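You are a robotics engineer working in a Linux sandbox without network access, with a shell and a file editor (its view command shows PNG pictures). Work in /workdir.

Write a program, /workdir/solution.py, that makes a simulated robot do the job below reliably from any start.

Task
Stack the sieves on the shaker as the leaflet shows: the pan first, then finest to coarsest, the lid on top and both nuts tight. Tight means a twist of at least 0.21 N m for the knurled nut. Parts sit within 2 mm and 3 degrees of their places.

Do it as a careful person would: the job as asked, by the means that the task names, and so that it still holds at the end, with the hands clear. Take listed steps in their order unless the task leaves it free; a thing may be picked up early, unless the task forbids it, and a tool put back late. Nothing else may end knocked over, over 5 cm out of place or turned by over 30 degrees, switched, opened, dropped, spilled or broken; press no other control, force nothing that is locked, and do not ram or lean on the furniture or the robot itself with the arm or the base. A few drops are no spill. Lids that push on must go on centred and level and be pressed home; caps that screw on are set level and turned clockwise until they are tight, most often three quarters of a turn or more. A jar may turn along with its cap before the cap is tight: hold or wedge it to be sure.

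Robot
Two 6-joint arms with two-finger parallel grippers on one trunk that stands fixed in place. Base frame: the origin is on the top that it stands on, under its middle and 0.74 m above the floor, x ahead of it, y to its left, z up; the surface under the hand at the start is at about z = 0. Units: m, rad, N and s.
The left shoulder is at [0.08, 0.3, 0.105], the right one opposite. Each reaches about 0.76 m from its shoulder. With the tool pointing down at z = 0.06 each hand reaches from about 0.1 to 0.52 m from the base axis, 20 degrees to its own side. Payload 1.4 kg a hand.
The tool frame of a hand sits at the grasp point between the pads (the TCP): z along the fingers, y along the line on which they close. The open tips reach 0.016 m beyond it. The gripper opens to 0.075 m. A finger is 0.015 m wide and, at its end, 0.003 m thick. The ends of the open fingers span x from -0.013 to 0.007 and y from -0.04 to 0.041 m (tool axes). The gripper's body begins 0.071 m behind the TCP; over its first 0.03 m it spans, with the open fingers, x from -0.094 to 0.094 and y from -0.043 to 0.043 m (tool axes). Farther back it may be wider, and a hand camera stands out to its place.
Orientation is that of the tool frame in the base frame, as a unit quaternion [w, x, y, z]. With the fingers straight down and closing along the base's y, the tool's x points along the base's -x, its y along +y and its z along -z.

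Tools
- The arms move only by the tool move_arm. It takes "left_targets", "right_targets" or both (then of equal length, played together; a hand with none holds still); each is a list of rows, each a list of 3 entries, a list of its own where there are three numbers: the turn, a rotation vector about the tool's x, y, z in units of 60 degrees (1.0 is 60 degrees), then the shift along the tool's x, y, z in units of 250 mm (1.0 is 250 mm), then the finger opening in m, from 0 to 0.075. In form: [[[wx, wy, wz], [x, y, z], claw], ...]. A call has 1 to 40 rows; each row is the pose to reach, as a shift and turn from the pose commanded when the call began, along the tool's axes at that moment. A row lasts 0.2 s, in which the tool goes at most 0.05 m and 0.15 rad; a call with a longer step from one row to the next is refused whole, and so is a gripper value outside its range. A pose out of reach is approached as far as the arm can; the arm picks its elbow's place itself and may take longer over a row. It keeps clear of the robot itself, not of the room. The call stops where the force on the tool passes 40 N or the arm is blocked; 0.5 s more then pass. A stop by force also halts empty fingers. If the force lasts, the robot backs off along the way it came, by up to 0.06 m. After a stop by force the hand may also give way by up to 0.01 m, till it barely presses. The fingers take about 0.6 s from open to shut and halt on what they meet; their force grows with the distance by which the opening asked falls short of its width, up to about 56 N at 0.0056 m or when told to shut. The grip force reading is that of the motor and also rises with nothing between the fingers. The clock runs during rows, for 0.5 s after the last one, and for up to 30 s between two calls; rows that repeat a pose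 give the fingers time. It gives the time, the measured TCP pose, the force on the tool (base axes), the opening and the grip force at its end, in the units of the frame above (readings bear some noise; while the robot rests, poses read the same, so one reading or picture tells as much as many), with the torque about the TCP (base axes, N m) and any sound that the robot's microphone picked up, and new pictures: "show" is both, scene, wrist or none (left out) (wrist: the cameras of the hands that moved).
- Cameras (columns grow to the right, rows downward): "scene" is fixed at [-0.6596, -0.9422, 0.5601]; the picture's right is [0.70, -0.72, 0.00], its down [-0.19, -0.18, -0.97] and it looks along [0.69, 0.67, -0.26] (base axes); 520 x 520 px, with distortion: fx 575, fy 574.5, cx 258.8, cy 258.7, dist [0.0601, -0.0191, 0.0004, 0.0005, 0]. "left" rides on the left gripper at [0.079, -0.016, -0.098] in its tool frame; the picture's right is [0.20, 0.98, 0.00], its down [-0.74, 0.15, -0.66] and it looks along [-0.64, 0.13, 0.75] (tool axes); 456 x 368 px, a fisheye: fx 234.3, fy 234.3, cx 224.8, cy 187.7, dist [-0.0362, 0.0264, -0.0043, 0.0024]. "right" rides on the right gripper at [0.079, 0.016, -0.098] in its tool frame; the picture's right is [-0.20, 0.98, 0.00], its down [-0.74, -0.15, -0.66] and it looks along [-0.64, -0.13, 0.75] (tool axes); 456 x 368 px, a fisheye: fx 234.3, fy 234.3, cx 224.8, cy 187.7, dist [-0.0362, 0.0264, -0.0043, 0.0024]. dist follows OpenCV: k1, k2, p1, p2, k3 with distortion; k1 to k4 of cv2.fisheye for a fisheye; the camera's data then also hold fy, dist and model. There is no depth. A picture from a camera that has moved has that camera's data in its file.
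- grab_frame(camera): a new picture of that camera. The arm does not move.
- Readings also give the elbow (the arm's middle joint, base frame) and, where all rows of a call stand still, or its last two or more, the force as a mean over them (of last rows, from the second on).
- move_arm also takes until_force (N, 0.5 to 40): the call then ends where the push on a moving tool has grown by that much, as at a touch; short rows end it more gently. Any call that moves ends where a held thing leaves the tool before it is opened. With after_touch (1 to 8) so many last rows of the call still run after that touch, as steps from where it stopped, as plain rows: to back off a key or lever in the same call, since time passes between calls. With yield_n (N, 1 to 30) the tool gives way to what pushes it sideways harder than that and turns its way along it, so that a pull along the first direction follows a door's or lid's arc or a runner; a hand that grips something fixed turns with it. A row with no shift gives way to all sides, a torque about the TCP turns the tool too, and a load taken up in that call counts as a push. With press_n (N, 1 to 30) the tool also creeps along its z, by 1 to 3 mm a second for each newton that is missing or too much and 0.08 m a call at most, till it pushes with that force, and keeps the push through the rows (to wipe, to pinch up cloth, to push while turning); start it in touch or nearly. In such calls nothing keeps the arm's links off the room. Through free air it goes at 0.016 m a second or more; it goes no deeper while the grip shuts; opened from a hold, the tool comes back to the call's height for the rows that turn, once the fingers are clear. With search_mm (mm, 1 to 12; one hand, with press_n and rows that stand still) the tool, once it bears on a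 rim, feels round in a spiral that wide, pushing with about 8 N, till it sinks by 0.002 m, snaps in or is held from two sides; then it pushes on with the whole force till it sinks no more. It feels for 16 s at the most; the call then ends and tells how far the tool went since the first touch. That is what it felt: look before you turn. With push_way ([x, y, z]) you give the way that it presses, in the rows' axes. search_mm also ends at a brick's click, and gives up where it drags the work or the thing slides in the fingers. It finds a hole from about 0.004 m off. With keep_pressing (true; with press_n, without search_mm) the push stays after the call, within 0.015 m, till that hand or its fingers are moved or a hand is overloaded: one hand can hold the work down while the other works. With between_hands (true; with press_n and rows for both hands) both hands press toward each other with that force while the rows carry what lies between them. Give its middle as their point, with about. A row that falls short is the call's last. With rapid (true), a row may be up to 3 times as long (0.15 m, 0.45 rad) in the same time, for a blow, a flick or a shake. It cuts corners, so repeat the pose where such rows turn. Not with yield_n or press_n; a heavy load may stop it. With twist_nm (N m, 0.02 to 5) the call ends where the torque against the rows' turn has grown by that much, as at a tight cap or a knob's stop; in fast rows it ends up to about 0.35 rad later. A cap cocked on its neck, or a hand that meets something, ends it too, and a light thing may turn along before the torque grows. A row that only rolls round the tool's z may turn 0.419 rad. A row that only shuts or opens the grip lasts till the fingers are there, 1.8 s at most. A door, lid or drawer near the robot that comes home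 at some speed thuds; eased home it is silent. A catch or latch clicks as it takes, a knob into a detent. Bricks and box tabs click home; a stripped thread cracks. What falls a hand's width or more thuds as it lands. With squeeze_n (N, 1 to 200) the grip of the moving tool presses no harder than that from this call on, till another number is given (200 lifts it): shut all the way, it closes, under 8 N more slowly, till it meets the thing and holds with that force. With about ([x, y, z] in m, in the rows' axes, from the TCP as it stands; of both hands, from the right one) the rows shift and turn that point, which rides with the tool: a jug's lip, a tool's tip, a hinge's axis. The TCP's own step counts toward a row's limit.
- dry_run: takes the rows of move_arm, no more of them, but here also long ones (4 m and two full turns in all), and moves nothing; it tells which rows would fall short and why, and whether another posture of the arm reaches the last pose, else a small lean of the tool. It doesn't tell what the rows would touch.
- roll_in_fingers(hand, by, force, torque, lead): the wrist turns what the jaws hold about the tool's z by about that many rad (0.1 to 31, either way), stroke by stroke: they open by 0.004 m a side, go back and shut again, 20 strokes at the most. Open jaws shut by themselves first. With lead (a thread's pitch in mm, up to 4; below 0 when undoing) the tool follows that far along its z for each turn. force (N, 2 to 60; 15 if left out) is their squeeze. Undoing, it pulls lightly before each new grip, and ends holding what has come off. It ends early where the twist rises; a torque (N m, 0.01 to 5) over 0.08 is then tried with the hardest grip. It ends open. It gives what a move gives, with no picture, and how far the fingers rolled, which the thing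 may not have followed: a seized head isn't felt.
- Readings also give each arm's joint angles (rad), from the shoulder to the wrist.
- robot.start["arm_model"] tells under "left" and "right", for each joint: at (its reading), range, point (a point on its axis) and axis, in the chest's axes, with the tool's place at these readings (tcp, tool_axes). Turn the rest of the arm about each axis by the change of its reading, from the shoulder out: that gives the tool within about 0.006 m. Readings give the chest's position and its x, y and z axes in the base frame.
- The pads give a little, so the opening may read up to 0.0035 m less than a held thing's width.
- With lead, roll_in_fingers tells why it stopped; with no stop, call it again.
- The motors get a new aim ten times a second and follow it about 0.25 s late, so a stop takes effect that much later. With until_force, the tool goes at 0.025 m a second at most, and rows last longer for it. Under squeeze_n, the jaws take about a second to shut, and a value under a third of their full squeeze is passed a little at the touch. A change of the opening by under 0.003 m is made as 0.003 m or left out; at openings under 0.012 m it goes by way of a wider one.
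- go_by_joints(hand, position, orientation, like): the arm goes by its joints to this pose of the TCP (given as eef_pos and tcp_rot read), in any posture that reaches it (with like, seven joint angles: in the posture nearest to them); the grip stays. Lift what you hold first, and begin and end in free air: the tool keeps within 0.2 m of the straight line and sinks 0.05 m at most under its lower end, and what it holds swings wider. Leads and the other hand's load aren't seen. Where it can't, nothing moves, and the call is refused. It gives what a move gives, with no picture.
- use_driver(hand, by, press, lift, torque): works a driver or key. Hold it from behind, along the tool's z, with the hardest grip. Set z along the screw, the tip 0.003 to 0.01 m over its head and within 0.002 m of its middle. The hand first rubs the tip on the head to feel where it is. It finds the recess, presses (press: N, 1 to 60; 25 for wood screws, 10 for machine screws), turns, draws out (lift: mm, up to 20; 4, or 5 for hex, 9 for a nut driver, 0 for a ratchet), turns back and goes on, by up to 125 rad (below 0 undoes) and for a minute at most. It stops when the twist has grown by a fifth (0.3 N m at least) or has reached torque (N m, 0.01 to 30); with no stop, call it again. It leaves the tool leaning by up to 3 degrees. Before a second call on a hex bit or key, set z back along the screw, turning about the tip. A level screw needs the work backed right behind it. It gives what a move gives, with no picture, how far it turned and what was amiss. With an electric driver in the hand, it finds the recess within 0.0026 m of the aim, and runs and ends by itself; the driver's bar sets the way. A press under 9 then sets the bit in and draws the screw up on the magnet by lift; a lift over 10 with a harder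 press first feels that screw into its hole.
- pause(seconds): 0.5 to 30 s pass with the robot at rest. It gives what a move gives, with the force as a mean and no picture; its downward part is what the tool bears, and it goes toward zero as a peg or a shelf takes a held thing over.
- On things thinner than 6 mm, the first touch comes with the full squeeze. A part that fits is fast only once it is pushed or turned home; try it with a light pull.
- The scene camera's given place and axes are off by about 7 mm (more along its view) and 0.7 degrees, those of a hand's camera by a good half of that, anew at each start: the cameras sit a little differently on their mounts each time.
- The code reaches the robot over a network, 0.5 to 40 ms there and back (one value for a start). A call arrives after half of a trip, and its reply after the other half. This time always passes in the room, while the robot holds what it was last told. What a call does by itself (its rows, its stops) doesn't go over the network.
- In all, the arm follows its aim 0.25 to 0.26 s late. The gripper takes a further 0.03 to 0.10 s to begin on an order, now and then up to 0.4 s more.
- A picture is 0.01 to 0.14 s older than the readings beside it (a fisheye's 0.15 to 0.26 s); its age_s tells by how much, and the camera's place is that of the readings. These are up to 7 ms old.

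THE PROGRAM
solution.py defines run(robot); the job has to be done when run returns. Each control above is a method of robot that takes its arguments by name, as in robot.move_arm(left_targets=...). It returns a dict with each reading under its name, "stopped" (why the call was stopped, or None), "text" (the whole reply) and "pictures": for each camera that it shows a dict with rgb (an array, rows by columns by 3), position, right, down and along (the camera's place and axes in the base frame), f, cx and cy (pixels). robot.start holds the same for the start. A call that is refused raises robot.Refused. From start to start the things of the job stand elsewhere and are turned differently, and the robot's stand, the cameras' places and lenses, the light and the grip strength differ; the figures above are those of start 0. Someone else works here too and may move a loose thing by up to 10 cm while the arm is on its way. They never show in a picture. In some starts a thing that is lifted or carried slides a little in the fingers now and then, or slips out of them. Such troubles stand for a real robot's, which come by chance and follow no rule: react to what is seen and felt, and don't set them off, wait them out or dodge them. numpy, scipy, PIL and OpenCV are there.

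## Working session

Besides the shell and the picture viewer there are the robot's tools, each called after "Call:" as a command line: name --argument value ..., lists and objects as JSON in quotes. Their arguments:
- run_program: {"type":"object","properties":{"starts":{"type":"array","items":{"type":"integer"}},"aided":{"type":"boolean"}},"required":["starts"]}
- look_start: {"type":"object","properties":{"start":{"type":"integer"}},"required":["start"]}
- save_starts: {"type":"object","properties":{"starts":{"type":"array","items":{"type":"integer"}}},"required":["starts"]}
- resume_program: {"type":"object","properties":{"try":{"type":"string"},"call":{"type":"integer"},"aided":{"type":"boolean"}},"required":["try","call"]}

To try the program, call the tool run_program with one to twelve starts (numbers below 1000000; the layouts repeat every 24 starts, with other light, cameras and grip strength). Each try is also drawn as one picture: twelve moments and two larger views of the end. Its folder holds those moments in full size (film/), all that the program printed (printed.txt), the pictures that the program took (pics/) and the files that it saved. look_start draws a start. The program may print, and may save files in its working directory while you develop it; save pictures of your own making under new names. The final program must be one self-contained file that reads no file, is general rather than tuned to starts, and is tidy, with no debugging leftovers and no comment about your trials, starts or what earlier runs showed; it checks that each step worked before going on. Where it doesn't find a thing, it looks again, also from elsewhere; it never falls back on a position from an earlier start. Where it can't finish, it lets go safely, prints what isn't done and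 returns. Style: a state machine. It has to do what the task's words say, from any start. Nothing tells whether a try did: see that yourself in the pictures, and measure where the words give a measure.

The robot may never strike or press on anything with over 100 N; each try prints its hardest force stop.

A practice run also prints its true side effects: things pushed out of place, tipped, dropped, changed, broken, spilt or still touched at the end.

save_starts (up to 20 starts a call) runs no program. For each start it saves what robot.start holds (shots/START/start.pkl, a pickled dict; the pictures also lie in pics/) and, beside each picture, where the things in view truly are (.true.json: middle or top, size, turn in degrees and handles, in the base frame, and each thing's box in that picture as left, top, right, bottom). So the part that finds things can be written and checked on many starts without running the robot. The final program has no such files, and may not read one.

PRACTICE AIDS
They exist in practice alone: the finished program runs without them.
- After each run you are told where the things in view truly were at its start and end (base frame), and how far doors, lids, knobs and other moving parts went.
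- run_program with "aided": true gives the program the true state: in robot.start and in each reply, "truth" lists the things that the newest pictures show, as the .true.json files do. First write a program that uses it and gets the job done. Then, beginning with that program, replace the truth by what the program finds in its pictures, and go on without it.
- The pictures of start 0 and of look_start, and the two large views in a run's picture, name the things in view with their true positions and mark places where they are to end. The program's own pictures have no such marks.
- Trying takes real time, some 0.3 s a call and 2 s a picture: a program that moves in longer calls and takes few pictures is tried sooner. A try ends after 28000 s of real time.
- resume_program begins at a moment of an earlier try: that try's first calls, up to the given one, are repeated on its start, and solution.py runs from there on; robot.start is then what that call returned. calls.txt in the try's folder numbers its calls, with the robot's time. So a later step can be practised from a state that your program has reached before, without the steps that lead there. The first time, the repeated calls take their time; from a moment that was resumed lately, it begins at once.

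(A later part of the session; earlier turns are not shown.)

```bash
cd /workdir; cat dev/src/40_space.py dev/src/45_eyes.py
```

```text
# ------------------------------------------------------------------ keeping clear

FINGER_BALLS = np.array(  # x, y from the pad, z, radius
    [(x, 0.001, 0.012, 0.004) for x in (-0.009, 0.003)]
    + [(x, 0.002, 0.001, 0.006) for x in (-0.013, 0.002)]
    + [(x, 0.004, -0.014, 0.008) for x in (-0.022, -0.011, 0.001)]
    + [(x, 0.008, -0.032, 0.011) for x in (-0.040, -0.021, -0.002)]
    + [(x, 0.012, -0.055, 0.014) for x in (-0.070, -0.048, -0.026, -0.005)])
BODY_BALLS = np.array(
    [(x, y, -0.081, 0.017) for x in (-0.078, -0.054, -0.030, -0.006) for y in (-0.028, 0, 0.028)]
    + [(-0.044, 0, z, 0.04) for z in (-0.11, -0.14, -0.17)]
    + [(x, 0, -0.105 - (0.08 - x) * 0.3, 0.012) for x in (0.01, 0.03, 0.05)])
LINK_BALLS = (np.array([(0, 0, z, 0.04) for z in np.linspace(0.05, UPPER_ARM, 5)]),
              np.array([(x, 0, FOREARM[1], 0.037) for x in np.linspace(0, FOREARM[0], 6)]),
              np.array([(0, 0, -0.037, 0.04)]))
# Upright cylinders (x, y, radius, bottom, top) round the mast and the arms' bases: as they are, and as the robot shuns them.
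BODY = [(-0.01, 0, 0.06, 0, 1)] + [(0.06, y * sign, 0.045, 0, top) for sign in (1, -1)
                                   for y, top in ((0.3, 0.14), (0.24, 0.005), (0.36, 0.005))]
SHUNNED = [(0.011, 0, 0.04, 0, 0.085)] + [(0.06, y * sign, radius, 0, top) for sign in (1, -1)
                                          for y, radius, top in ((0.3, 0.072, 0.112), (0.216, 0.042, 0.055), (0.384, 0.042, 0.055))]


def post_gap(posts, points):
    """The distance of points from the nearest of some upright cylinders."""
    x, y, z = np.moveaxis(points.astype(np.float32), -1, 0)
    near = np.full_like(x, 9)
    for px, py, radius, bottom, top in np.float32(posts):
        aside, above = np.hypot(x - px, y - py) - radius, np.maximum(z - top, bottom - z)
        inside = np.minimum(np.maximum(aside, above), 0)
        near = np.minimum(near, np.hypot(np.maximum(aside, 0), np.maximum(above, 0)) + inside)
    return near


def hand_balls(side, opening):
    finger = FINGER_BALLS + [0, opening / 2, 0, 0]
    camera = [*camera_mount(side)[:3, 3] + [0.002, 0, -0.003], 0.019]
    return np.vstack([finger, finger * [1, -1, 1, 1], BODY_BALLS, camera])


def arm_balls(side, q):
    """A coarse cover of a whole arm in the base frame."""
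    sets = LINK_BALLS + (np.array([(-0.02, 0, -0.03, 0.06), (-0.02, 0, -0.11, 0.08), (0.08, 0, -0.1, 0.03)]),)
    return np.vstack([np.c_[carry(frame, balls[:, :3]), balls[:, 3]] for frame, balls in zip(link_frames(side, q), sets)])


def part_balls(name):
    if name in NUTS:
        return np.array([[0, 0, 0.009, 0.014]])
    angles = np.arange(24) * np.pi / 12
    levels = (0.008,) if name == 'lid' else (0.008, 0.026)
    balls = [(0.045 * np.cos(a), 0.045 * np.sin(a), z, 0.008) for a in angles for z in levels]
    if name == 'lid':
        balls += [(x, 0, 0.014, 0.013) for x in (-ROD_Y, ROD_Y)]
    return np.array(balls)


class Space:
    """What one arm has to keep clear of, given the poses of the things and the other arm's joints."""

    def __init__(self, world, side, poses, other_joints=None, floor=0.04):
        self.world, self.side = world, side
        self.floor = floor  # things may have been moved, so the arms travel above them all
        self.shaker = poses.get('shaker')
        self.posts = list(BODY)
        for name, pose in poses.items():
            for x, y, radius, bottom, top in solids(name):
                foot = carry(pose, [(x, y, 0)])[0]
                slant = radius * np.sin(lean_of(pose))
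                self.posts.append((foot[0], foot[1], radius, foot[2] + bottom - slant, foot[2] + top + slant))
        joints = world.joints[other(side)] if other_joints is None else other_joints
        self.other = arm_balls(other(side), joints) + [0, 0, 0, 0.02]
        # Nothing is known of the room beyond the parts, so the arm stays inside a fence round them.
        self.fence_rows = np.linspace(-0.8, 0.8, 81)
        self.fence_x = np.max([np.full(81, 0.51)] + [x + 0.085 - (np.abs(self.fence_rows - y) - 0.1).clip(0)
                                                     for x, y in world.sites], 0)
        self.fence_y = 0.5 if self.shaker is None else max(self.shaker[1, 3] + 0.66, 0.45)

    def gap(self, centres, radii):
        """Least clearance of balls (..., n, 3) from the surroundings."""
        x, y, z = np.moveaxis(centres.astype(np.float32), -1, 0)
        ahead = np.interp(y, self.fence_rows, self.fence_x) + 0.35 * z - x
        near = np.min([self.fence_y - y, 0.94 * ahead, z - self.floor, post_gap(self.posts, centres)], 0)
        if self.shaker is not None:
            local = carry(inverse(self.shaker), centres)
            for half_x, half_y, top in ((PLATE_X, PLATE_Y, PLATE_TOP), (0.069, 0.096, 0.03)):
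                out = np.stack([np.abs(local[..., 0]) - half_x, np.abs(local[..., 1]) - half_y, z - top], -1)
                near = np.minimum(near, length(np.maximum(out, 0)) + np.minimum(out.max(-1), 0))
        for bx, by, bz, radius in self.other:
            near = np.minimum(near, np.sqrt((x - bx) ** 2 + (y - by) ** 2 + (z - bz) ** 2) - radius)
        return (near - radii).min(-1)

    def clearance(self, tools, opening, load=None):
        """Least clearance at each tool pose; -1 where the arm cannot take it. load is (name, pose in the tool)."""
        q = self.world.joints_for(self.side, tools)
        able = joint_room(q) > 0.04
        result = np.full(len(tools), -1.0)
        if not able.any():
            return result
        frames = link_frames(self.side, q[able])
        links = [carry(frame, balls[:, :3]) for frame, balls in zip(frames, LINK_BALLS)]
        balls = hand_balls(self.side, opening)
        body = (post_gap(SHUNNED, carry(frames[-1], balls[:, :3])) - balls[:, 3]).min(1)
        if load is not None:
            held = part_balls(load[0])
            balls = np.vstack([balls, np.c_[carry(load[1], held[:, :3]), held[:, 3]]])
        own = (length(carry(frames[-1], balls[:, :3])[:, :, None] - links[0][:, None]) - balls[:, 3, None]).min((1, 2)) - 0.046
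        radii = np.concatenate([balls[:, 3], LINK_BALLS[1][:, 3], LINK_BALLS[2][:, 3]])
        room = self.gap(np.concatenate([carry(tools[able], balls[:, :3])] + links[1:], 1), radii)
        result[able] = np.min([body, own, room], 0)
        return result

    def route(self, start, goal, opening, load=None):
        """Stances on a short way from start to goal with as much clearance as can be had, or None."""
        rng = np.random.default_rng(0)
        ends = np.array([start, goal])
        ends_free = self.clearance(stance_pose(ends), opening, load)

        def advance(origin, aim):
            """The farthest stance on the straight way to the aim that can be got to; near the ends less room will do."""
            stances = np.linspace(origin, aim, int(stride(origin, aim) / 0.008) + 2)
            need = np.minimum((ends_free.clip(0) - 0.002 + 0.2 * stride(stances[:, None], ends)).min(1), margin)
            if ends_free[0] < 0:
                need[stride(stances, start) < 0.03] = ends_free[0] - 0.002
            blocked = np.flatnonzero(self.clearance(stance_pose(stances[1:]), opening, load) < need[1:])
            return aim if not len(blocked) else stances[blocked[0] - 1] if blocked[0] > 1 else origin

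        def grow(tree, aim):
            branch = min(tree, key=lambda stances: stride(stances[-1], aim))
            tree.append(branch + [advance(branch[-1], aim)])
            return tree[-1][-1]

        for margin in (0.025, 0.014, 0.005):
            if advance(start, goal) is goal:
                return ends
            trees = [[start]], [[goal]]
            for round_ in range(300):
                aim = start + rng.uniform(-0.2, 1.2, 5).clip(0, 1) * (goal - start)
                aim += rng.normal(0, (0.08, 0.08, 0.06, 0.35, 0.06 if load else 0.2)) * min(0.4 + round_ / 60, 1.6)
                tip = grow(trees[round_ % 2], aim)
                if grow(trees[1 - round_ % 2], tip) is tip:
                    return shortened(trees[0][-1] + trees[1][-1][::-1], lambda a, b: advance(a, b) is b)
        return None


def stride(first, second):
    """The distance between stances."""
    return length((first - second) * (1, 1, 1, 0.12, 0.15))


def shortened(stances, is_free):
    """A route with its corners cut, first from the one end and then from the other."""
    for _ in range(2):
        points = [stances[0]] + [point for a, b in zip(stances, stances[1:]) for point in np.linspace(a, b, 5)[1:]]
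        stances, here = points[:1], 0
        while here < len(points) - 1:
            here = next(k for k in range(len(points) - 1, here, -1) if k == here + 1 or is_free(points[here], points[k]))
            stances.append(points[here])
        stances.reverse()
    return np.array(stances)


# ------------------------------------------------------------------ finding and following the things

TABLE_COLOUR = np.array([180.0, 155.0, 125.0])
GREY = np.array([0.13, 0.14])  # red minus green and green minus blue of a grey thing, as shares of its brightness
BAND_HUE = {'blue sieve': -2.06, 'green sieve': 2.55, 'yellow sieve': 1.32, 'red sieve': 0.0}
KINDS = {'shaker': ['shaker'], 'lid': ['lid'], 'ring': RINGS + UNNAMED, NUTS[0]: NUTS}
CIRCLE = turn(Z, np.arange(48) * np.pi / 24)[:, :3, 0]


def footprint(name):
    return {'lid': LID_R, 'shaker': 0.068}.get(name, NUT_R if name in NUTS else RING_R)


def is_brass(colours):
    return (colours[..., 1] > 0.2) & (colours[..., 1] < 0.5) & (colours[..., 2] > 0.36) & (colours[..., 0] > 50)


def white_balance(picture):
    """Gains that give the table its usual colour."""
    pixels = picture['rgb'][:len(picture['rgb']) // 2].reshape(-1, 3).astype(float)
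    red, green, blue = pixels.T
    table = pixels[(red > green) & (green > blue) & (blue < 0.9 * red) & (blue > 0.5 * red) & (red > 60)]
    return TABLE_COLOUR / np.median(table, 0) if len(table) > 2000 else np.ones(3)


def levelling_blur(picture):
    """The blur that makes a camera's pictures as soft as those of any other, judged by its strongest edges."""
    grey = picture['rgb'].astype(np.float32).mean(2)
    inside = length(grid(*map(np.arange, grey.shape)) - (picture['cy'], picture['cx'])).reshape(grey.shape) < 0.95 * picture['f']
    fine, coarse = (np.hypot(*np.gradient(cv2.GaussianBlur(grey, (0, 0), blur))) for blur in (0.6, 2.5))
    strong = inside & (coarse > np.percentile(coarse[inside], 98.5))
    ratio = np.median(cv2.dilate(fine, np.ones((3, 3)))[strong] / coarse[strong]) ** 2
    return np.sqrt(np.clip(0.52 - (6.58 - 0.69 * ratio) / (ratio - 1), 0.35 ** 2, 0.72 ** 2))


def ring_name(view, name, pose):
    """Which ring this is, by the colour of its wall; None if that does not show clearly."""
    eye = inverse(pose)[:3, 3]
    angle, height = grid(np.arctan2(eye[1], eye[0]) + np.linspace(-0.8, 0.8, 33), np.linspace(0.014, 0.028, 5)).T
    wall = view.colours_on(name, pose, np.c_[RING_R * np.cos(angle), RING_R * np.sin(angle), height])
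    around = view.colours_on(name, pose, 0.085 * CIRCLE)
    pixels_high = view.focal[0] * 0.024 * (length(eye[:2]) - RING_R) / length(eye - 0.02 * UP) ** 2
    if len(wall) < 60 or len(around) < 10 or pixels_high < 2.5:
        return None
    tint = wall[:, 1:] - GREY
    tint = np.median(tint[np.argsort(-length(tint))[:len(tint) // 3]], 0)
    for candidate, hue in BAND_HUE.items():
        if length(tint) > 0.25 and abs(wrap(np.arctan2(tint[1], tint[0]) - hue)) < 0.3:
            return candidate
    if length(tint) < 0.15 and pixels_high > 5:
        shade, warmth = np.percentile(wall[:, 0], 25) / np.percentile(around[:, 0], 70), np.median(wall[:, 2])
        if shade > 0.6 and warmth > 0.17:
            return 'pan'
        if shade < 0.56 and warmth < 0.155:
            return 'black sieve'
    return None


def is_convincing(view, name, fit):
    if fit is None or fit.score < (0.57 if name in NUTS else 0.7 if name == 'pan' else 0.62) or fit.surprise > 20:
        return False
    if view.share(name, fit.pose) < (0.3 if name == 'shaker' else 0.5):
        return False
    if name not in NUTS:
        return True
    top, around = (view.colours(carry(fit.pose, points)) for points in (0.009 * CIRCLE + NUT_H * UP, 0.03 * CIRCLE))
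    return is_brass(top).mean() > 0.7 and (np.abs(around[:, 2] - 0.22) < 0.08).mean() > 0.5


class Eyes:
    """Looks with the hand cameras and keeps the world up to date."""

    def __init__(self, robot, world):
        self.robot, self.world = robot, world
        pictures = robot.start['pictures']
        self.levels = {side: (white_balance(pictures[side]), levelling_blur(pictures[side])) for side in SIDES}
        self.mounted = set()  # the cameras whose place on the hand has been measured
        self.lost = set(PARTS + UNNAMED + ['shaker'])  # the things whose place is not known now
        self.fixed = {'shaker'}  # the things that nobody moves

    def look(self, side, gap, wanted=(), picture=None):
        """Follow the things in view and search for those that are gone or wanted; returns the fits by name."""
        world = self.world
        view = View(picture or self.robot.grab_frame(camera=side)['pictures'][side], *self.levels[side])
        if side not in self.mounted and gap > 0.07:
            self.find_fingers(view, side, gap)
        held = [name for name, holder in world.holder.items() if holder[0] == side]
        view.mask_hand(world.mount(side), gap + 0.005 * (gap > 0.01 and bool(held)))
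        balls = arm_balls(other(side), world.joints[other(side)])
        view.mask_balls(carry(inverse(world.camera(side)), balls[:, :3]), balls[:, 3])
        lost_before, fits = set(self.lost), {}
        poses = self.place_blockers(view, side)
        telling = {name: view.share(name, pose) ** 2 * footprint(name) / length(pose[:3, 3]) for name, pose in poses.items()}
        for name in sorted(poses, key=lambda n: (n not in held, -telling[n])):
            self.follow(view, side, name, fits)
        sought = (self.lost - lost_before) | (self.lost & set(wanted))
        for kind, names in KINDS.items():
            if sought & set(names):
                self.search(view, side, kind, fits)
        self.name_rings(view, side, fits)
        return fits

    def place_blockers(self, view, side):
        into = inverse(self.world.camera(side))
        view.blockers = {name: into @ self.world.pose(name) for name in sorted(self.world.known - self.lost)}
        return view.blockers

    def is_loose(self, name):
        return name not in self.fixed and name not in self.world.holder

    def seen_from(self, side, name):
        return lambda state: inverse(self.world.camera(side, state)) @ self.world.pose(name, state)

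    def take_in(self, name, pose_at, fit):
        """Pass a fit on to the filter; the smaller a thing is, the less its size in the picture tells of its distance."""
        distance, depth_share = length(fit.middle), 0.04 if name in NUTS else 0.006 if name == 'fingers' else 0.003
        lever = np.eye(6)
        lever[:3, 3:] = np.cross(np.eye(3), fit.pose[:3, 3] - fit.middle).T
        floor = np.diag([(0.0001 + 0.0005 * distance) ** 2] * 3 + [0.005 ** 2] * 3)
        floor[:3, :3] += depth_share ** 2 * np.outer(fit.middle, fit.middle)
        self.world.observe(pose_at, fit.pose, np.linalg.solve(np.eye(6) + fit.weight @ lever @ floor @ lever.T, fit.weight))

    def find_fingers(self, view, side, gap):
        def pose_at(state):
            return inverse(self.world.mount(side, state))

        fit = view.fit('fingers', *self.world.expect(pose_at), finger_edges(gap))
        if fit and fit.score > 0.75:
            self.take_in('fingers', pose_at, fit)
            self.mounted.add(side)

    def follow(self, view, side, name, fits):
        expected, cov = self.world.expect(self.seen_from(side, name))
        size = view.focal[0] * footprint(name) / length(expected[:3, 3])
        share = view.share(name, expected)
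        if share < (0.3 if self.is_loose(name) else 0.15) or size < (6 if name in NUTS else 20):
            return
        fit = view.fit(name, expected, cov)
        if fit and fit.score > (0.4 if name in self.world.holder else 0.5) and fit.surprise < 30 and fit.extent > 30:
            self.take_in(name, self.seen_from(side, name), fit)
            fits[name] = fit
        elif share > 0.55 and self.is_loose(name):
            self.lost.add(name)
        self.place_blockers(view, side)

    def is_free(self, places, kind):
        """Which places lie on the table, away from the robot and from the things whose place is known."""
        x, y = places.T
        free = (x > -0.02) & (x < 0.66) & (np.abs(y) < 0.8)
        taken = [(np.zeros(2), 0.05)] + [(arm_base(side)[:2], 0.045) for side in SIDES]
        taken += [(pose[:2, 3], footprint(name)) for name, pose in self.world.standing(self.lost).items()]
        for centre, radius in taken:
            free &= length(places - centre) > radius + footprint(kind) - 0.012
        return free

    def scan(self, view, side, kind):
        """The likeliest poses (base frame) of a kind of thing on the table, best first."""
        camera, cov = self.world.expect(lambda state: self.world.camera(side, state))
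        into, eye = inverse(camera), camera[:3, 3]
        height = {'shaker': PLATE_TOP, 'ring': 0.028}.get(kind, 0.012)
        doubt = min(int(np.sqrt(cov[3, 3] + cov[4, 4]) / 0.022), 2) * (kind not in NUTS)
        found = []
        for step, blur, closest, farthest in ((4, 2.5, 0, 6 * footprint(kind)), (2, 1.3, 6 * footprint(kind), 0.6)):
            rays = view.rays(view.all_pixels[::step, ::step].reshape(-1, 2)) @ camera[:3, :3].T
            reach = (height - eye[2]) / np.minimum(rays[:, 2], -1e-6)
            sight = (rays * reach[:, None])[(reach > closest) & (reach <= farthest)]
            sight = sight[self.is_free(eye[:2] + sight[:, :2], kind)]
            if kind in NUTS:
                sight = sight[is_brass(view.colours(sight @ camera[:3, :3]))]
            tiles = np.unique((sight[:, :2] / 0.07).round(), axis=0, return_inverse=True)[1].ravel()
            for tile in np.unique(tiles):
                edges = thing_edges(kind, height * UP - sight[tiles == tile].mean(0))
                edges = edges[length(edges[:, 0, :2]) < 0.056] if kind == 'lid' else edges
                points = np.vstack([sight[tiles == tile] * (1 + 0.045 * k) for k in range(-doubt, doubt + 1)])
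                poses = shift(eye + points - height * UP)
                scores = view.match(edges[::len(edges) // 50 + 1], into @ poses, blur)
                found += [(scores[k], poses[k], blur) for k in np.argsort(-scores)[:12] if scores[k] > 0.3]
        peaks = []
        for _, pose, blur in sorted(found, key=lambda entry: -entry[0]):
            if all(length(pose[:2, 3] - peak[:2, 3]) > 0.8 * footprint(kind) for peak in peaks):
                peaks.append(self.best_yaw(view, into, kind, pose, blur))
            if len(peaks) == {'ring': 9, 'shaker': 3, 'lid': 3}.get(kind, 6):
                break
        return peaks

    @staticmethod
    def best_yaw(view, into, kind, pose, blur):
        if kind not in ('lid', 'shaker'):
            return pose
        tries = []
        for yaw in np.arange(-1.57, 1.57, 0.07) if kind == 'lid' else np.arange(-0.3, 0.31, 0.03):
            poses = shift(grid((-0.003, 0, 0.003), (-0.003, 0, 0.003), (0,))) @ pose @ turn(Z, yaw)
            scores = view.match(thing_edges(kind, inverse(into @ poses[4])[:3, 3]), into @ poses, blur)
            tries.append((scores.max(), poses[scores.argmax()]))
        return max(tries, key=lambda entry: entry[0])[1]

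    def search(self, view, side, kind, fits):
        """Take up the things of a kind that stand where nothing was known to be."""
        world = self.world
        for pose in self.scan(view, side, kind):
            missing = [name for name in (UNNAMED if kind == 'ring' else KINDS[kind]) if name in self.lost]
            if not missing or not self.is_free(pose[None, :2, 3], kind)[0]:
                continue
            start = inverse(world.camera(side)) @ pose
            pose = shift(-pose[2, 3] * UP) @ pose
            expected, cov = world.expect(lambda state: inverse(world.camera(side, state)) @ pose)
            spread = (0.03, 0.03, *ON_TABLE, 0.1)
            axes = np.kron(np.eye(2), expected[:3, :3])
            cov += axes @ np.diag(np.square(spread)) @ axes.T
            name = missing[0]
            for looks in [name] + ['pan'] * (kind == 'ring' and 'pan' not in fits):
                fit = view.fit(looks, start, np.diag([(0.12 * footprint(kind)) ** 2] * 3 + [0.015 ** 2] * 3))
                fit = fit and view.refine(looks, fit.pose, expected, cov)
                if is_convincing(view, looks, fit):
                    break
            else:
                continue
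            world.put(name, pose, spread)
            self.take_in(name, self.seen_from(side, name), fit)
            world.sites.append(world.pose(name)[:2, 3])
            self.lost.discard(name)
            self.place_blockers(view, side)
            fits[name] = fit

    def name_rings(self, view, side, fits):
        """Name the rings on the table by their colours; the newest sight of a ring counts."""
        for old in [name for name in fits if name in KINDS['ring'] and self.is_loose(name)]:
            new = ring_name(view, old, view.blockers[old])
            if new and new not in fits and self.is_loose(new):
                self.world.rename(old, new)
                self.lost = self.lost - {new} | {old}
                fits[new] = fits.pop(old)
                self.place_blockers(view, side)
        for name in self.lost & set(UNNAMED):
            self.world.forget(name)
```

```bash
cd /workdir; cat dev/src/50_arm.py dev/src/60_plans.py
```

```text
# ------------------------------------------------------------------ moving a soft arm

SHAKE = np.array([1, 1, -1, 1, -1, 1])  # joints shaken with these signs keep the hand nearly still


class Setback(Exception):
    """A step did not go as planned; the state machine decides how to go on."""


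def read_joints(reply, side):
    angles, sign = reply[side + '_joint angles'], SIDES[side]
    return np.array([-sign * angles[0], angles[1], angles[3], angles[4], sign * (angles[5] - np.pi / 2), sign * angles[6]])


def read_pose(reply, side):
    pose = shift(reply[side + '_eef_pos'])
    pose[:3, :3] = Rotation.from_quat(np.roll(reply[side + '_tcp_rot'], -1)).as_matrix()
    return pose


class Arm:
    """Moves one arm to true tool poses, making up for the friction and the sag of its joints."""

    def __init__(self, robot, world, side):
        self.robot, self.world, self.side = robot, world, side
        self.reply = robot.start
        self.opening = 0.075
        self.squeeze = 200
        self.sag = np.radians([0, 0, 0.4, 0, 0, 0])
        self.command = None  # joint angles that the motors aim at

    @property
    def joints(self):
        return self.world.joints[self.side]

    @property
    def tool(self):
        return self.world.tool(self.side)

    @property
    def gap(self):
        return self.reply[self.side + '_finger_gap']

    @property
    def stick(self):
        """How far each joint trails its command through friction."""
        return np.radians([0.45, 0.9 + 0.65 * np.sin(self.joints[1]), 1.15, 1.1, 0.8, 0.75])

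    def take_in(self, reply):
        self.reply = reply
        for side in SIDES:
            self.world.arm_moved(side, read_joints(reply, side))

    def anchor(self):
        """Make the motors aim at where the arm is."""
        pose = forward(self.side, self.joints)
        self.command = self.joints
        self.take_in(self.robot.go_by_joints(
            hand=self.side, position=pose[:3, 3].tolist(), like=list(self.reply[self.side + '_joint angles']),
            orientation=np.roll(Rotation.from_matrix(pose[:3, :3]).as_quat(), 1).tolist()))

    def play(self, commands, **options):
        """Send joint commands, one for each row; returns why the arm stopped, or None."""
        if not np.isfinite(commands).all():
            raise Setback('a pose is out of reach')
        steps = [self.command]
        for command in np.clip(commands, JOINT_LOW + 0.003, JOINT_HIGH - 0.003):
            step = step_between(forward(self.side, steps[-1]), forward(self.side, command))
            count = int(max(length(step[:3]) / 0.046, length(step[3:]) / 0.14)) + 1
            steps.extend(np.linspace(steps[-1], command, count + 1)[1:])
        for first in range(1, len(steps), 40):
            chunk = np.array(steps[first:first + 40])
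            moves = inverse(forward(self.side, self.command)) @ forward(self.side, chunk)
            rows = [[(step[3:] / (np.pi / 3)).tolist(), (step[:3] / 0.25).tolist(), float(self.opening)]
                    for step in step_between(np.eye(4), moves)]
            self.take_in(self.robot.move_arm(**{self.side + '_targets': rows}, squeeze_n=self.squeeze, **options))
            self.command = chunk[-1]
            if self.reply['stopped']:
                self.command = backward(self.side, read_pose(self.reply, self.side))
                return self.reply['stopped']
        return None

    def grip(self, opening, squeeze=200):
        self.opening, self.squeeze = opening, squeeze
        self.play([self.command])

    def follow(self, tools, speed=0.15, rest=2, **options):
        """Pass through closely spaced tool poses, leading each joint by its friction."""
        path = np.vstack([self.joints, self.world.joints_for(self.side, tools)[1:]])
        if not np.isfinite(path).all():
            raise Setback('a pose is out of reach')
        poses = forward(self.side, path)
        steps = step_between(poses[:-1], poses[1:])
        way = np.r_[0, np.cumsum(np.maximum(length(steps[:, :3]), 0.25 * length(steps[:, 3:])) + 1e-9)]
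        pace = np.minimum(1, 0.4 * np.arange(1, int(way[-1] / (0.2 * speed)) + 4))
        pace = np.minimum(pace, pace[::-1])
        marks = np.cumsum(pace) / pace.sum() * way[-1]
        stick = self.stick
        lead, last, commands = np.clip((self.command + self.sag - self.joints) / stick, -1, 1), self.joints, []
        for q in np.stack([np.interp(marks, way, column) for column in path.T], 1):
            lead, last = np.clip(lead + 4 * (q - last) / stick, -1, 1), q
            commands.append(q + 0.8 * lead * stick - self.sag)
        return self.play(commands + commands[-1:] * rest, **options)

    def move(self, tool, speed=0.08, **options):
        """Go straight to a tool pose through free air."""
        if self.follow(blend(self.tool, tool, 12), speed, **options):
            raise Setback(self.reply['stopped'])
        self.check(tool)

    def travel(self, stances, speed=0.15):
        legs = [np.linspace(a, b, 20) for a, b in zip(stances, stances[1:])]
        if self.follow(stance_pose(np.vstack(legs)), speed):
            raise Setback(self.reply['stopped'])
        self.check(stance_pose(stances[-1]))

    def check(self, tool):
        miss = step_between(self.tool, tool)
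        if length(miss[:3]) > 0.03 or length(miss[3:]) > 0.15:
            self.anchor()
            raise Setback('the arm did not get where it was sent')

    def ease(self, tools, swings=9, force=1.6):
        """Creep through tool poses, shaking the joints free of their friction, and let the shake die away."""
        path = self.world.joints_for(self.side, np.reshape(tools, (-1, 4, 4)))
        sizes = np.r_[np.full(len(path) - 1, 1.3), np.linspace(force if len(path) == 1 else 1.3, 0.65, swings)]
        centres = np.vstack([path] + [path[-1]] * (swings - 1)) - self.sag
        commands = centres + (sizes * (-1) ** np.arange(len(sizes)))[:, None] * SHAKE * self.stick
        if self.play(np.vstack([np.repeat(commands, 2, 0), centres[-1], centres[-1]])):
            raise Setback(self.reply['stopped'])
        return self.joints - path[-1]

    def settle(self, tool, within=0.001, tries=3):
        """Come to rest at a pose in free air, and learn how the joints sag there."""
        for _ in range(tries):
            self.sag = np.clip(self.sag + 0.8 * self.ease(tool), -0.06, 0.06)
            miss = step_between(self.tool, tool)
            if length(miss[:2]) < within and abs(miss[2]) < 2 * within:
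                break


# ------------------------------------------------------------------ how to hold a part

HEADINGS = np.arange(72) * np.pi / 36 - np.pi
LIFT = 0.07  # height over its grasp from which a part on the table is approached, and to which it is raised
ROOMY, CRAMPED = 0.55, 0.25  # ease of a plan that is taken at once, and of one that is not taken at all


@dataclass
class Handling:
    tilts: tuple  # of the fingers; the best comes first
    walls: tuple  # on which side of the part's middle the fingers may close
    opening: float  # of the fingers as they come down
    release: float  # of the fingers as they leave
    width: float  # what the fingers read with the part between them
    squeeze: float
    hover: float  # height over its seat at which the part is lined up
    front: float  # how far in front of its seat the straight way in begins


RING_HANDLING = Handling((0.62, 0.78, 0.47, 0.3, 0.1, -0.2), (1, -1), 0.028, 0.018, 0.0026, 200, 0.015, 0.07)
LID_HANDLING = Handling((0.72, 0.84, 0.6, 0.45, 0.2, -0.1), (0,), 0.045, 0.045, 0.0251, 200, 0.045, 0.05)
NUT_HANDLING = Handling((0.6, 0.7, 0.47, 0.3, 0.1, -0.2), (0,), 0.048, 0.045, 0.027, 30, 0.021, 0.03)


def handling(name):
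    return NUT_HANDLING if name in NUTS else LID_HANDLING if name == 'lid' else RING_HANDLING


def grasp_pose(name, tilt, wall):
    """The tool in the frame of a part, at heading 0: rings are held by the wall, the lid by its knob."""
    if name in RINGS:
        return stance_pose([-0.002 - 0.003 * tilt, wall * 0.051, 0.0305, 0, tilt])
    height, pad = (0.028, (0, 0, 0.008)) if name == 'lid' else (0.0115, (0.001, 0, 0.010))
    return stance_pose([0, 0, height, 0, tilt]) @ shift(-np.array(pad))


def holding(pose, heading, grasp):
    """The tool pose(s) for a grasp of a part at this pose."""
    return pose @ turn(Z, heading - yaw_of(pose)) @ grasp


def seat_in_shaker(name, rod=0):
    if name in RINGS:
        return rise(PAN_SEAT + RING_PITCH * RINGS.index(name))
    return rise(LID_SEAT) @ turn(Z, np.pi / 2) if name == 'lid' else shift([0, rod * ROD_Y, THREAD_START])


def way_in(name):
    """Offsets from its seat, in the shaker's axes, through which a part comes in."""
    how = handling(name)
    return np.array([(-how.front, 0, how.hover + 0.014), (0, 0, how.hover + 0.014), (0, 0, how.hover)])


def way_up(pose):
    """Offsets through which a part is approached and raised, on the table or on the shaker."""
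    return np.outer((0, 0.03, LIFT) if pose[2, 3] < 0.03 else (0.012, 0.025, 0.04), UP)


@dataclass
class Plan:
    name: str
    side: str
    grasp: np.ndarray
    heading: float  # of the hand as it takes the part
    place_heading: float
    ease: float  # 1 with ample clearance and room in the joints, 0 with none
    rod: int = 0  # the rod that a nut goes on
    spot: np.ndarray = None  # where on the table the part is put down on the way, to be taken anew


class Planner:
    """Weighs all grasps of one part; idle holds the joints of each arm while the other one works."""

    def __init__(self, world, name, idle, ignore=()):
        self.world, self.name, self.how = world, name, handling(name)
        self.things = world.standing([name, *ignore])
        self.grasps = [(side, tilt, wall) for side in SIDES for tilt in self.how.tilts for wall in self.how.walls]
        self.spaces = {side: Space(world, side, self.things, idle[other(side)], floor=-1) for side in SIDES}

    def ease(self, side, tools, opening):
        """The least ease along ways of tool poses (way, step, 4, 4)."""
        room = joint_room(self.world.joints_for(side, tools)).min(1)
        ease = np.minimum(room / 0.3, 1)
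        able = ease > 0.15
        if able.any():
            clear = self.spaces[side].clearance(tools[able].reshape(-1, 4, 4), opening)
            ease[able] = np.minimum(ease[able], clear.reshape(able.sum(), -1).min(1) / 0.025)
        return ease

    def rate(self, pose, offsets):
        """The ease of each grasp at each heading, for a part at this pose."""
        return np.array([self.ease(side, shift(offsets) @ holding(pose, HEADINGS, grasp_pose(self.name, tilt, wall))[:, None],
                                   self.how.opening) for side, tilt, wall in self.grasps])

    def rate_seat(self, rod):
        shaker = self.things['shaker']
        offsets = np.vstack([way_in(self.name), (0, 0, 0.014), (0, 0, 0.04)]) @ shaker[:3, :3].T
        return self.rate(shaker @ seat_in_shaker(self.name, rod), offsets)

    def pair(self, take, put):
        """For each turn of the part on the way: the best merit, its ease, and its grasp and heading."""
        count = len(HEADINGS)
        smooth_take, smooth_put = (sum(np.roll(ease.clip(0), k, 1) for k in range(-4, 5)) / 9 for ease in (take, put))
        turned = (np.arange(count)[:, None] + np.arange(count)) % count
        ease = np.minimum(take[:, :, None], put[:, turned])
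        odd_tilt = np.array([abs(tilt - self.how.tilts[0]) for _, tilt, _ in self.grasps])
        merit = ease + 0.15 * (smooth_take[:, :, None] + smooth_put[:, turned]) - 0.4 * odd_tilt[:, None, None]
        merit = np.where(ease > CRAMPED, merit, ease - 1).reshape(-1, count)
        best = merit.argmax(0)
        return merit[best, np.arange(count)], ease.reshape(-1, count)[best, np.arange(count)], *np.divmod(best, count)

    def plan(self, pairing, turn_by, **where):
        _, ease, grasp, heading = (column[turn_by] for column in pairing)
        side, tilt, wall = self.grasps[grasp]
        return Plan(self.name, side, grasp_pose(self.name, tilt, wall), HEADINGS[heading],
                    HEADINGS[(heading + turn_by) % len(HEADINGS)], ease, **where)

    def free_spots(self, near):
        """Bare places in the middle of the table, nearest first."""
        spots = grid(np.arange(0.14, 0.43, 0.04), np.arange(-0.4, 0.41, 0.04))
        spots = spots[np.abs(spots[:, 1] - self.things['shaker'][1, 3]) < 0.45]
        radius = ROD_Y + BUSH_R if self.name == 'lid' else footprint(self.name)
        space = Space(self.world, 'left', self.things, floor=-1)
        space.other = []
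        spots = spots[space.gap(np.c_[spots, np.full(len(spots), 0.02)][:, None], radius) > 0.03]
        return spots[np.argsort(length(spots - near))]

    def best(self, rods=(0,)):
        """The best way to get the part to its seat, or else to a spot from where it can get there; None if there is none."""
        pose, shaker = self.world.pose(self.name), self.things['shaker']
        count = len(HEADINGS)
        left_to_turn = wrap(yaw_of(shaker @ seat_in_shaker('lid')) - yaw_of(pose) - (HEADINGS + np.pi), np.pi)
        wrong_turn = 9 * (np.abs(left_to_turn) > np.pi / count) * (self.name == 'lid')
        take, seats, plans = self.rate(pose, way_up(pose)), {rod: self.rate_seat(rod) for rod in rods}, []
        for rod, seat in seats.items():
            pairing = self.pair(take, seat)
            turn_by = (pairing[0] - wrong_turn).argmax()
            plans.append((pairing[0][turn_by] + 0.25, self.plan(pairing, turn_by, rod=rod)))
        middle = (pose[:2, 3] + shaker[:2, 3]) / 2
        for spot in self.free_spots(middle)[:40] if max(plan.ease for _, plan in plans) < ROOMY else ():
            there = shift([*spot, 0])
            rating = self.rate(there, way_up(there))
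            first, second = self.pair(take, rating), self.pair(rating, np.max(list(seats.values()), 0))
            merit = np.minimum(first[0][:, None], second[0]) - wrong_turn[(np.arange(count)[:, None] + np.arange(count)) % count]
            turn_by, then_by = np.unravel_index((merit + 0.01 * (first[0][:, None] + second[0])).argmax(), merit.shape)
            plan = self.plan(first, turn_by, spot=spot)
            plan.ease = min(plan.ease, second[1][then_by])
            plans.append((merit[turn_by, then_by], plan))
            if plan.ease > 0.8:
                break
        plan = max(plans, key=lambda entry: entry[0])[1]
        return plan if plan.ease > CRAMPED else None

    def aside(self, held):
        """A plan to put down the part that is held by another plan; None if there is no room."""
        for spot in self.free_spots(self.world.pose(self.name)[:2, 3]):
            there = shift([*spot, 0])
            ease = self.ease(held.side, shift(way_up(there)) @ holding(there, HEADINGS, held.grasp)[:, None], self.how.opening)
            if ease.max() > ROOMY:
                best = (ease - 0.1 * np.abs(HEADINGS - bearing(held.side, spot))).argmax()
                return Plan(self.name, held.side, held.grasp, held.heading, HEADINGS[best], ease[best], spot=spot)
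        return None

    def strokes(self):
        """The longest clockwise stroke with which a hand can turn a nut on its rod; None if there is none."""
        rating = self.rate(self.world.pose(self.name), np.outer((-0.006, 0.03), UP))
        odd_tilt = np.array([abs(tilt - self.how.tilts[0]) for _, tilt, _ in self.grasps])
        for steps in range(18, 5, -2):
            ease = np.min([np.roll(rating, k, 1) for k in range(steps + 1)], 0)
            smooth = np.mean([np.roll(ease.clip(0), k, 1) for k in range(-3, 4)], 0)
            merit = np.where(ease > 0.5, ease + smooth - 0.4 * odd_tilt[:, None], -1)
            grasp, first = np.unravel_index(merit.argmax(), merit.shape)
            if merit[grasp, first] > 0:
                side, tilt, _ = self.grasps[grasp]
                pose = stance_pose([0, 0, 0.011, 0, tilt]) @ shift([0.001, 0, -0.008])
                return Plan(self.name, side, pose, HEADINGS[first], HEADINGS[first] - steps * np.pi / 36, ease[grasp, first])
        return None
```

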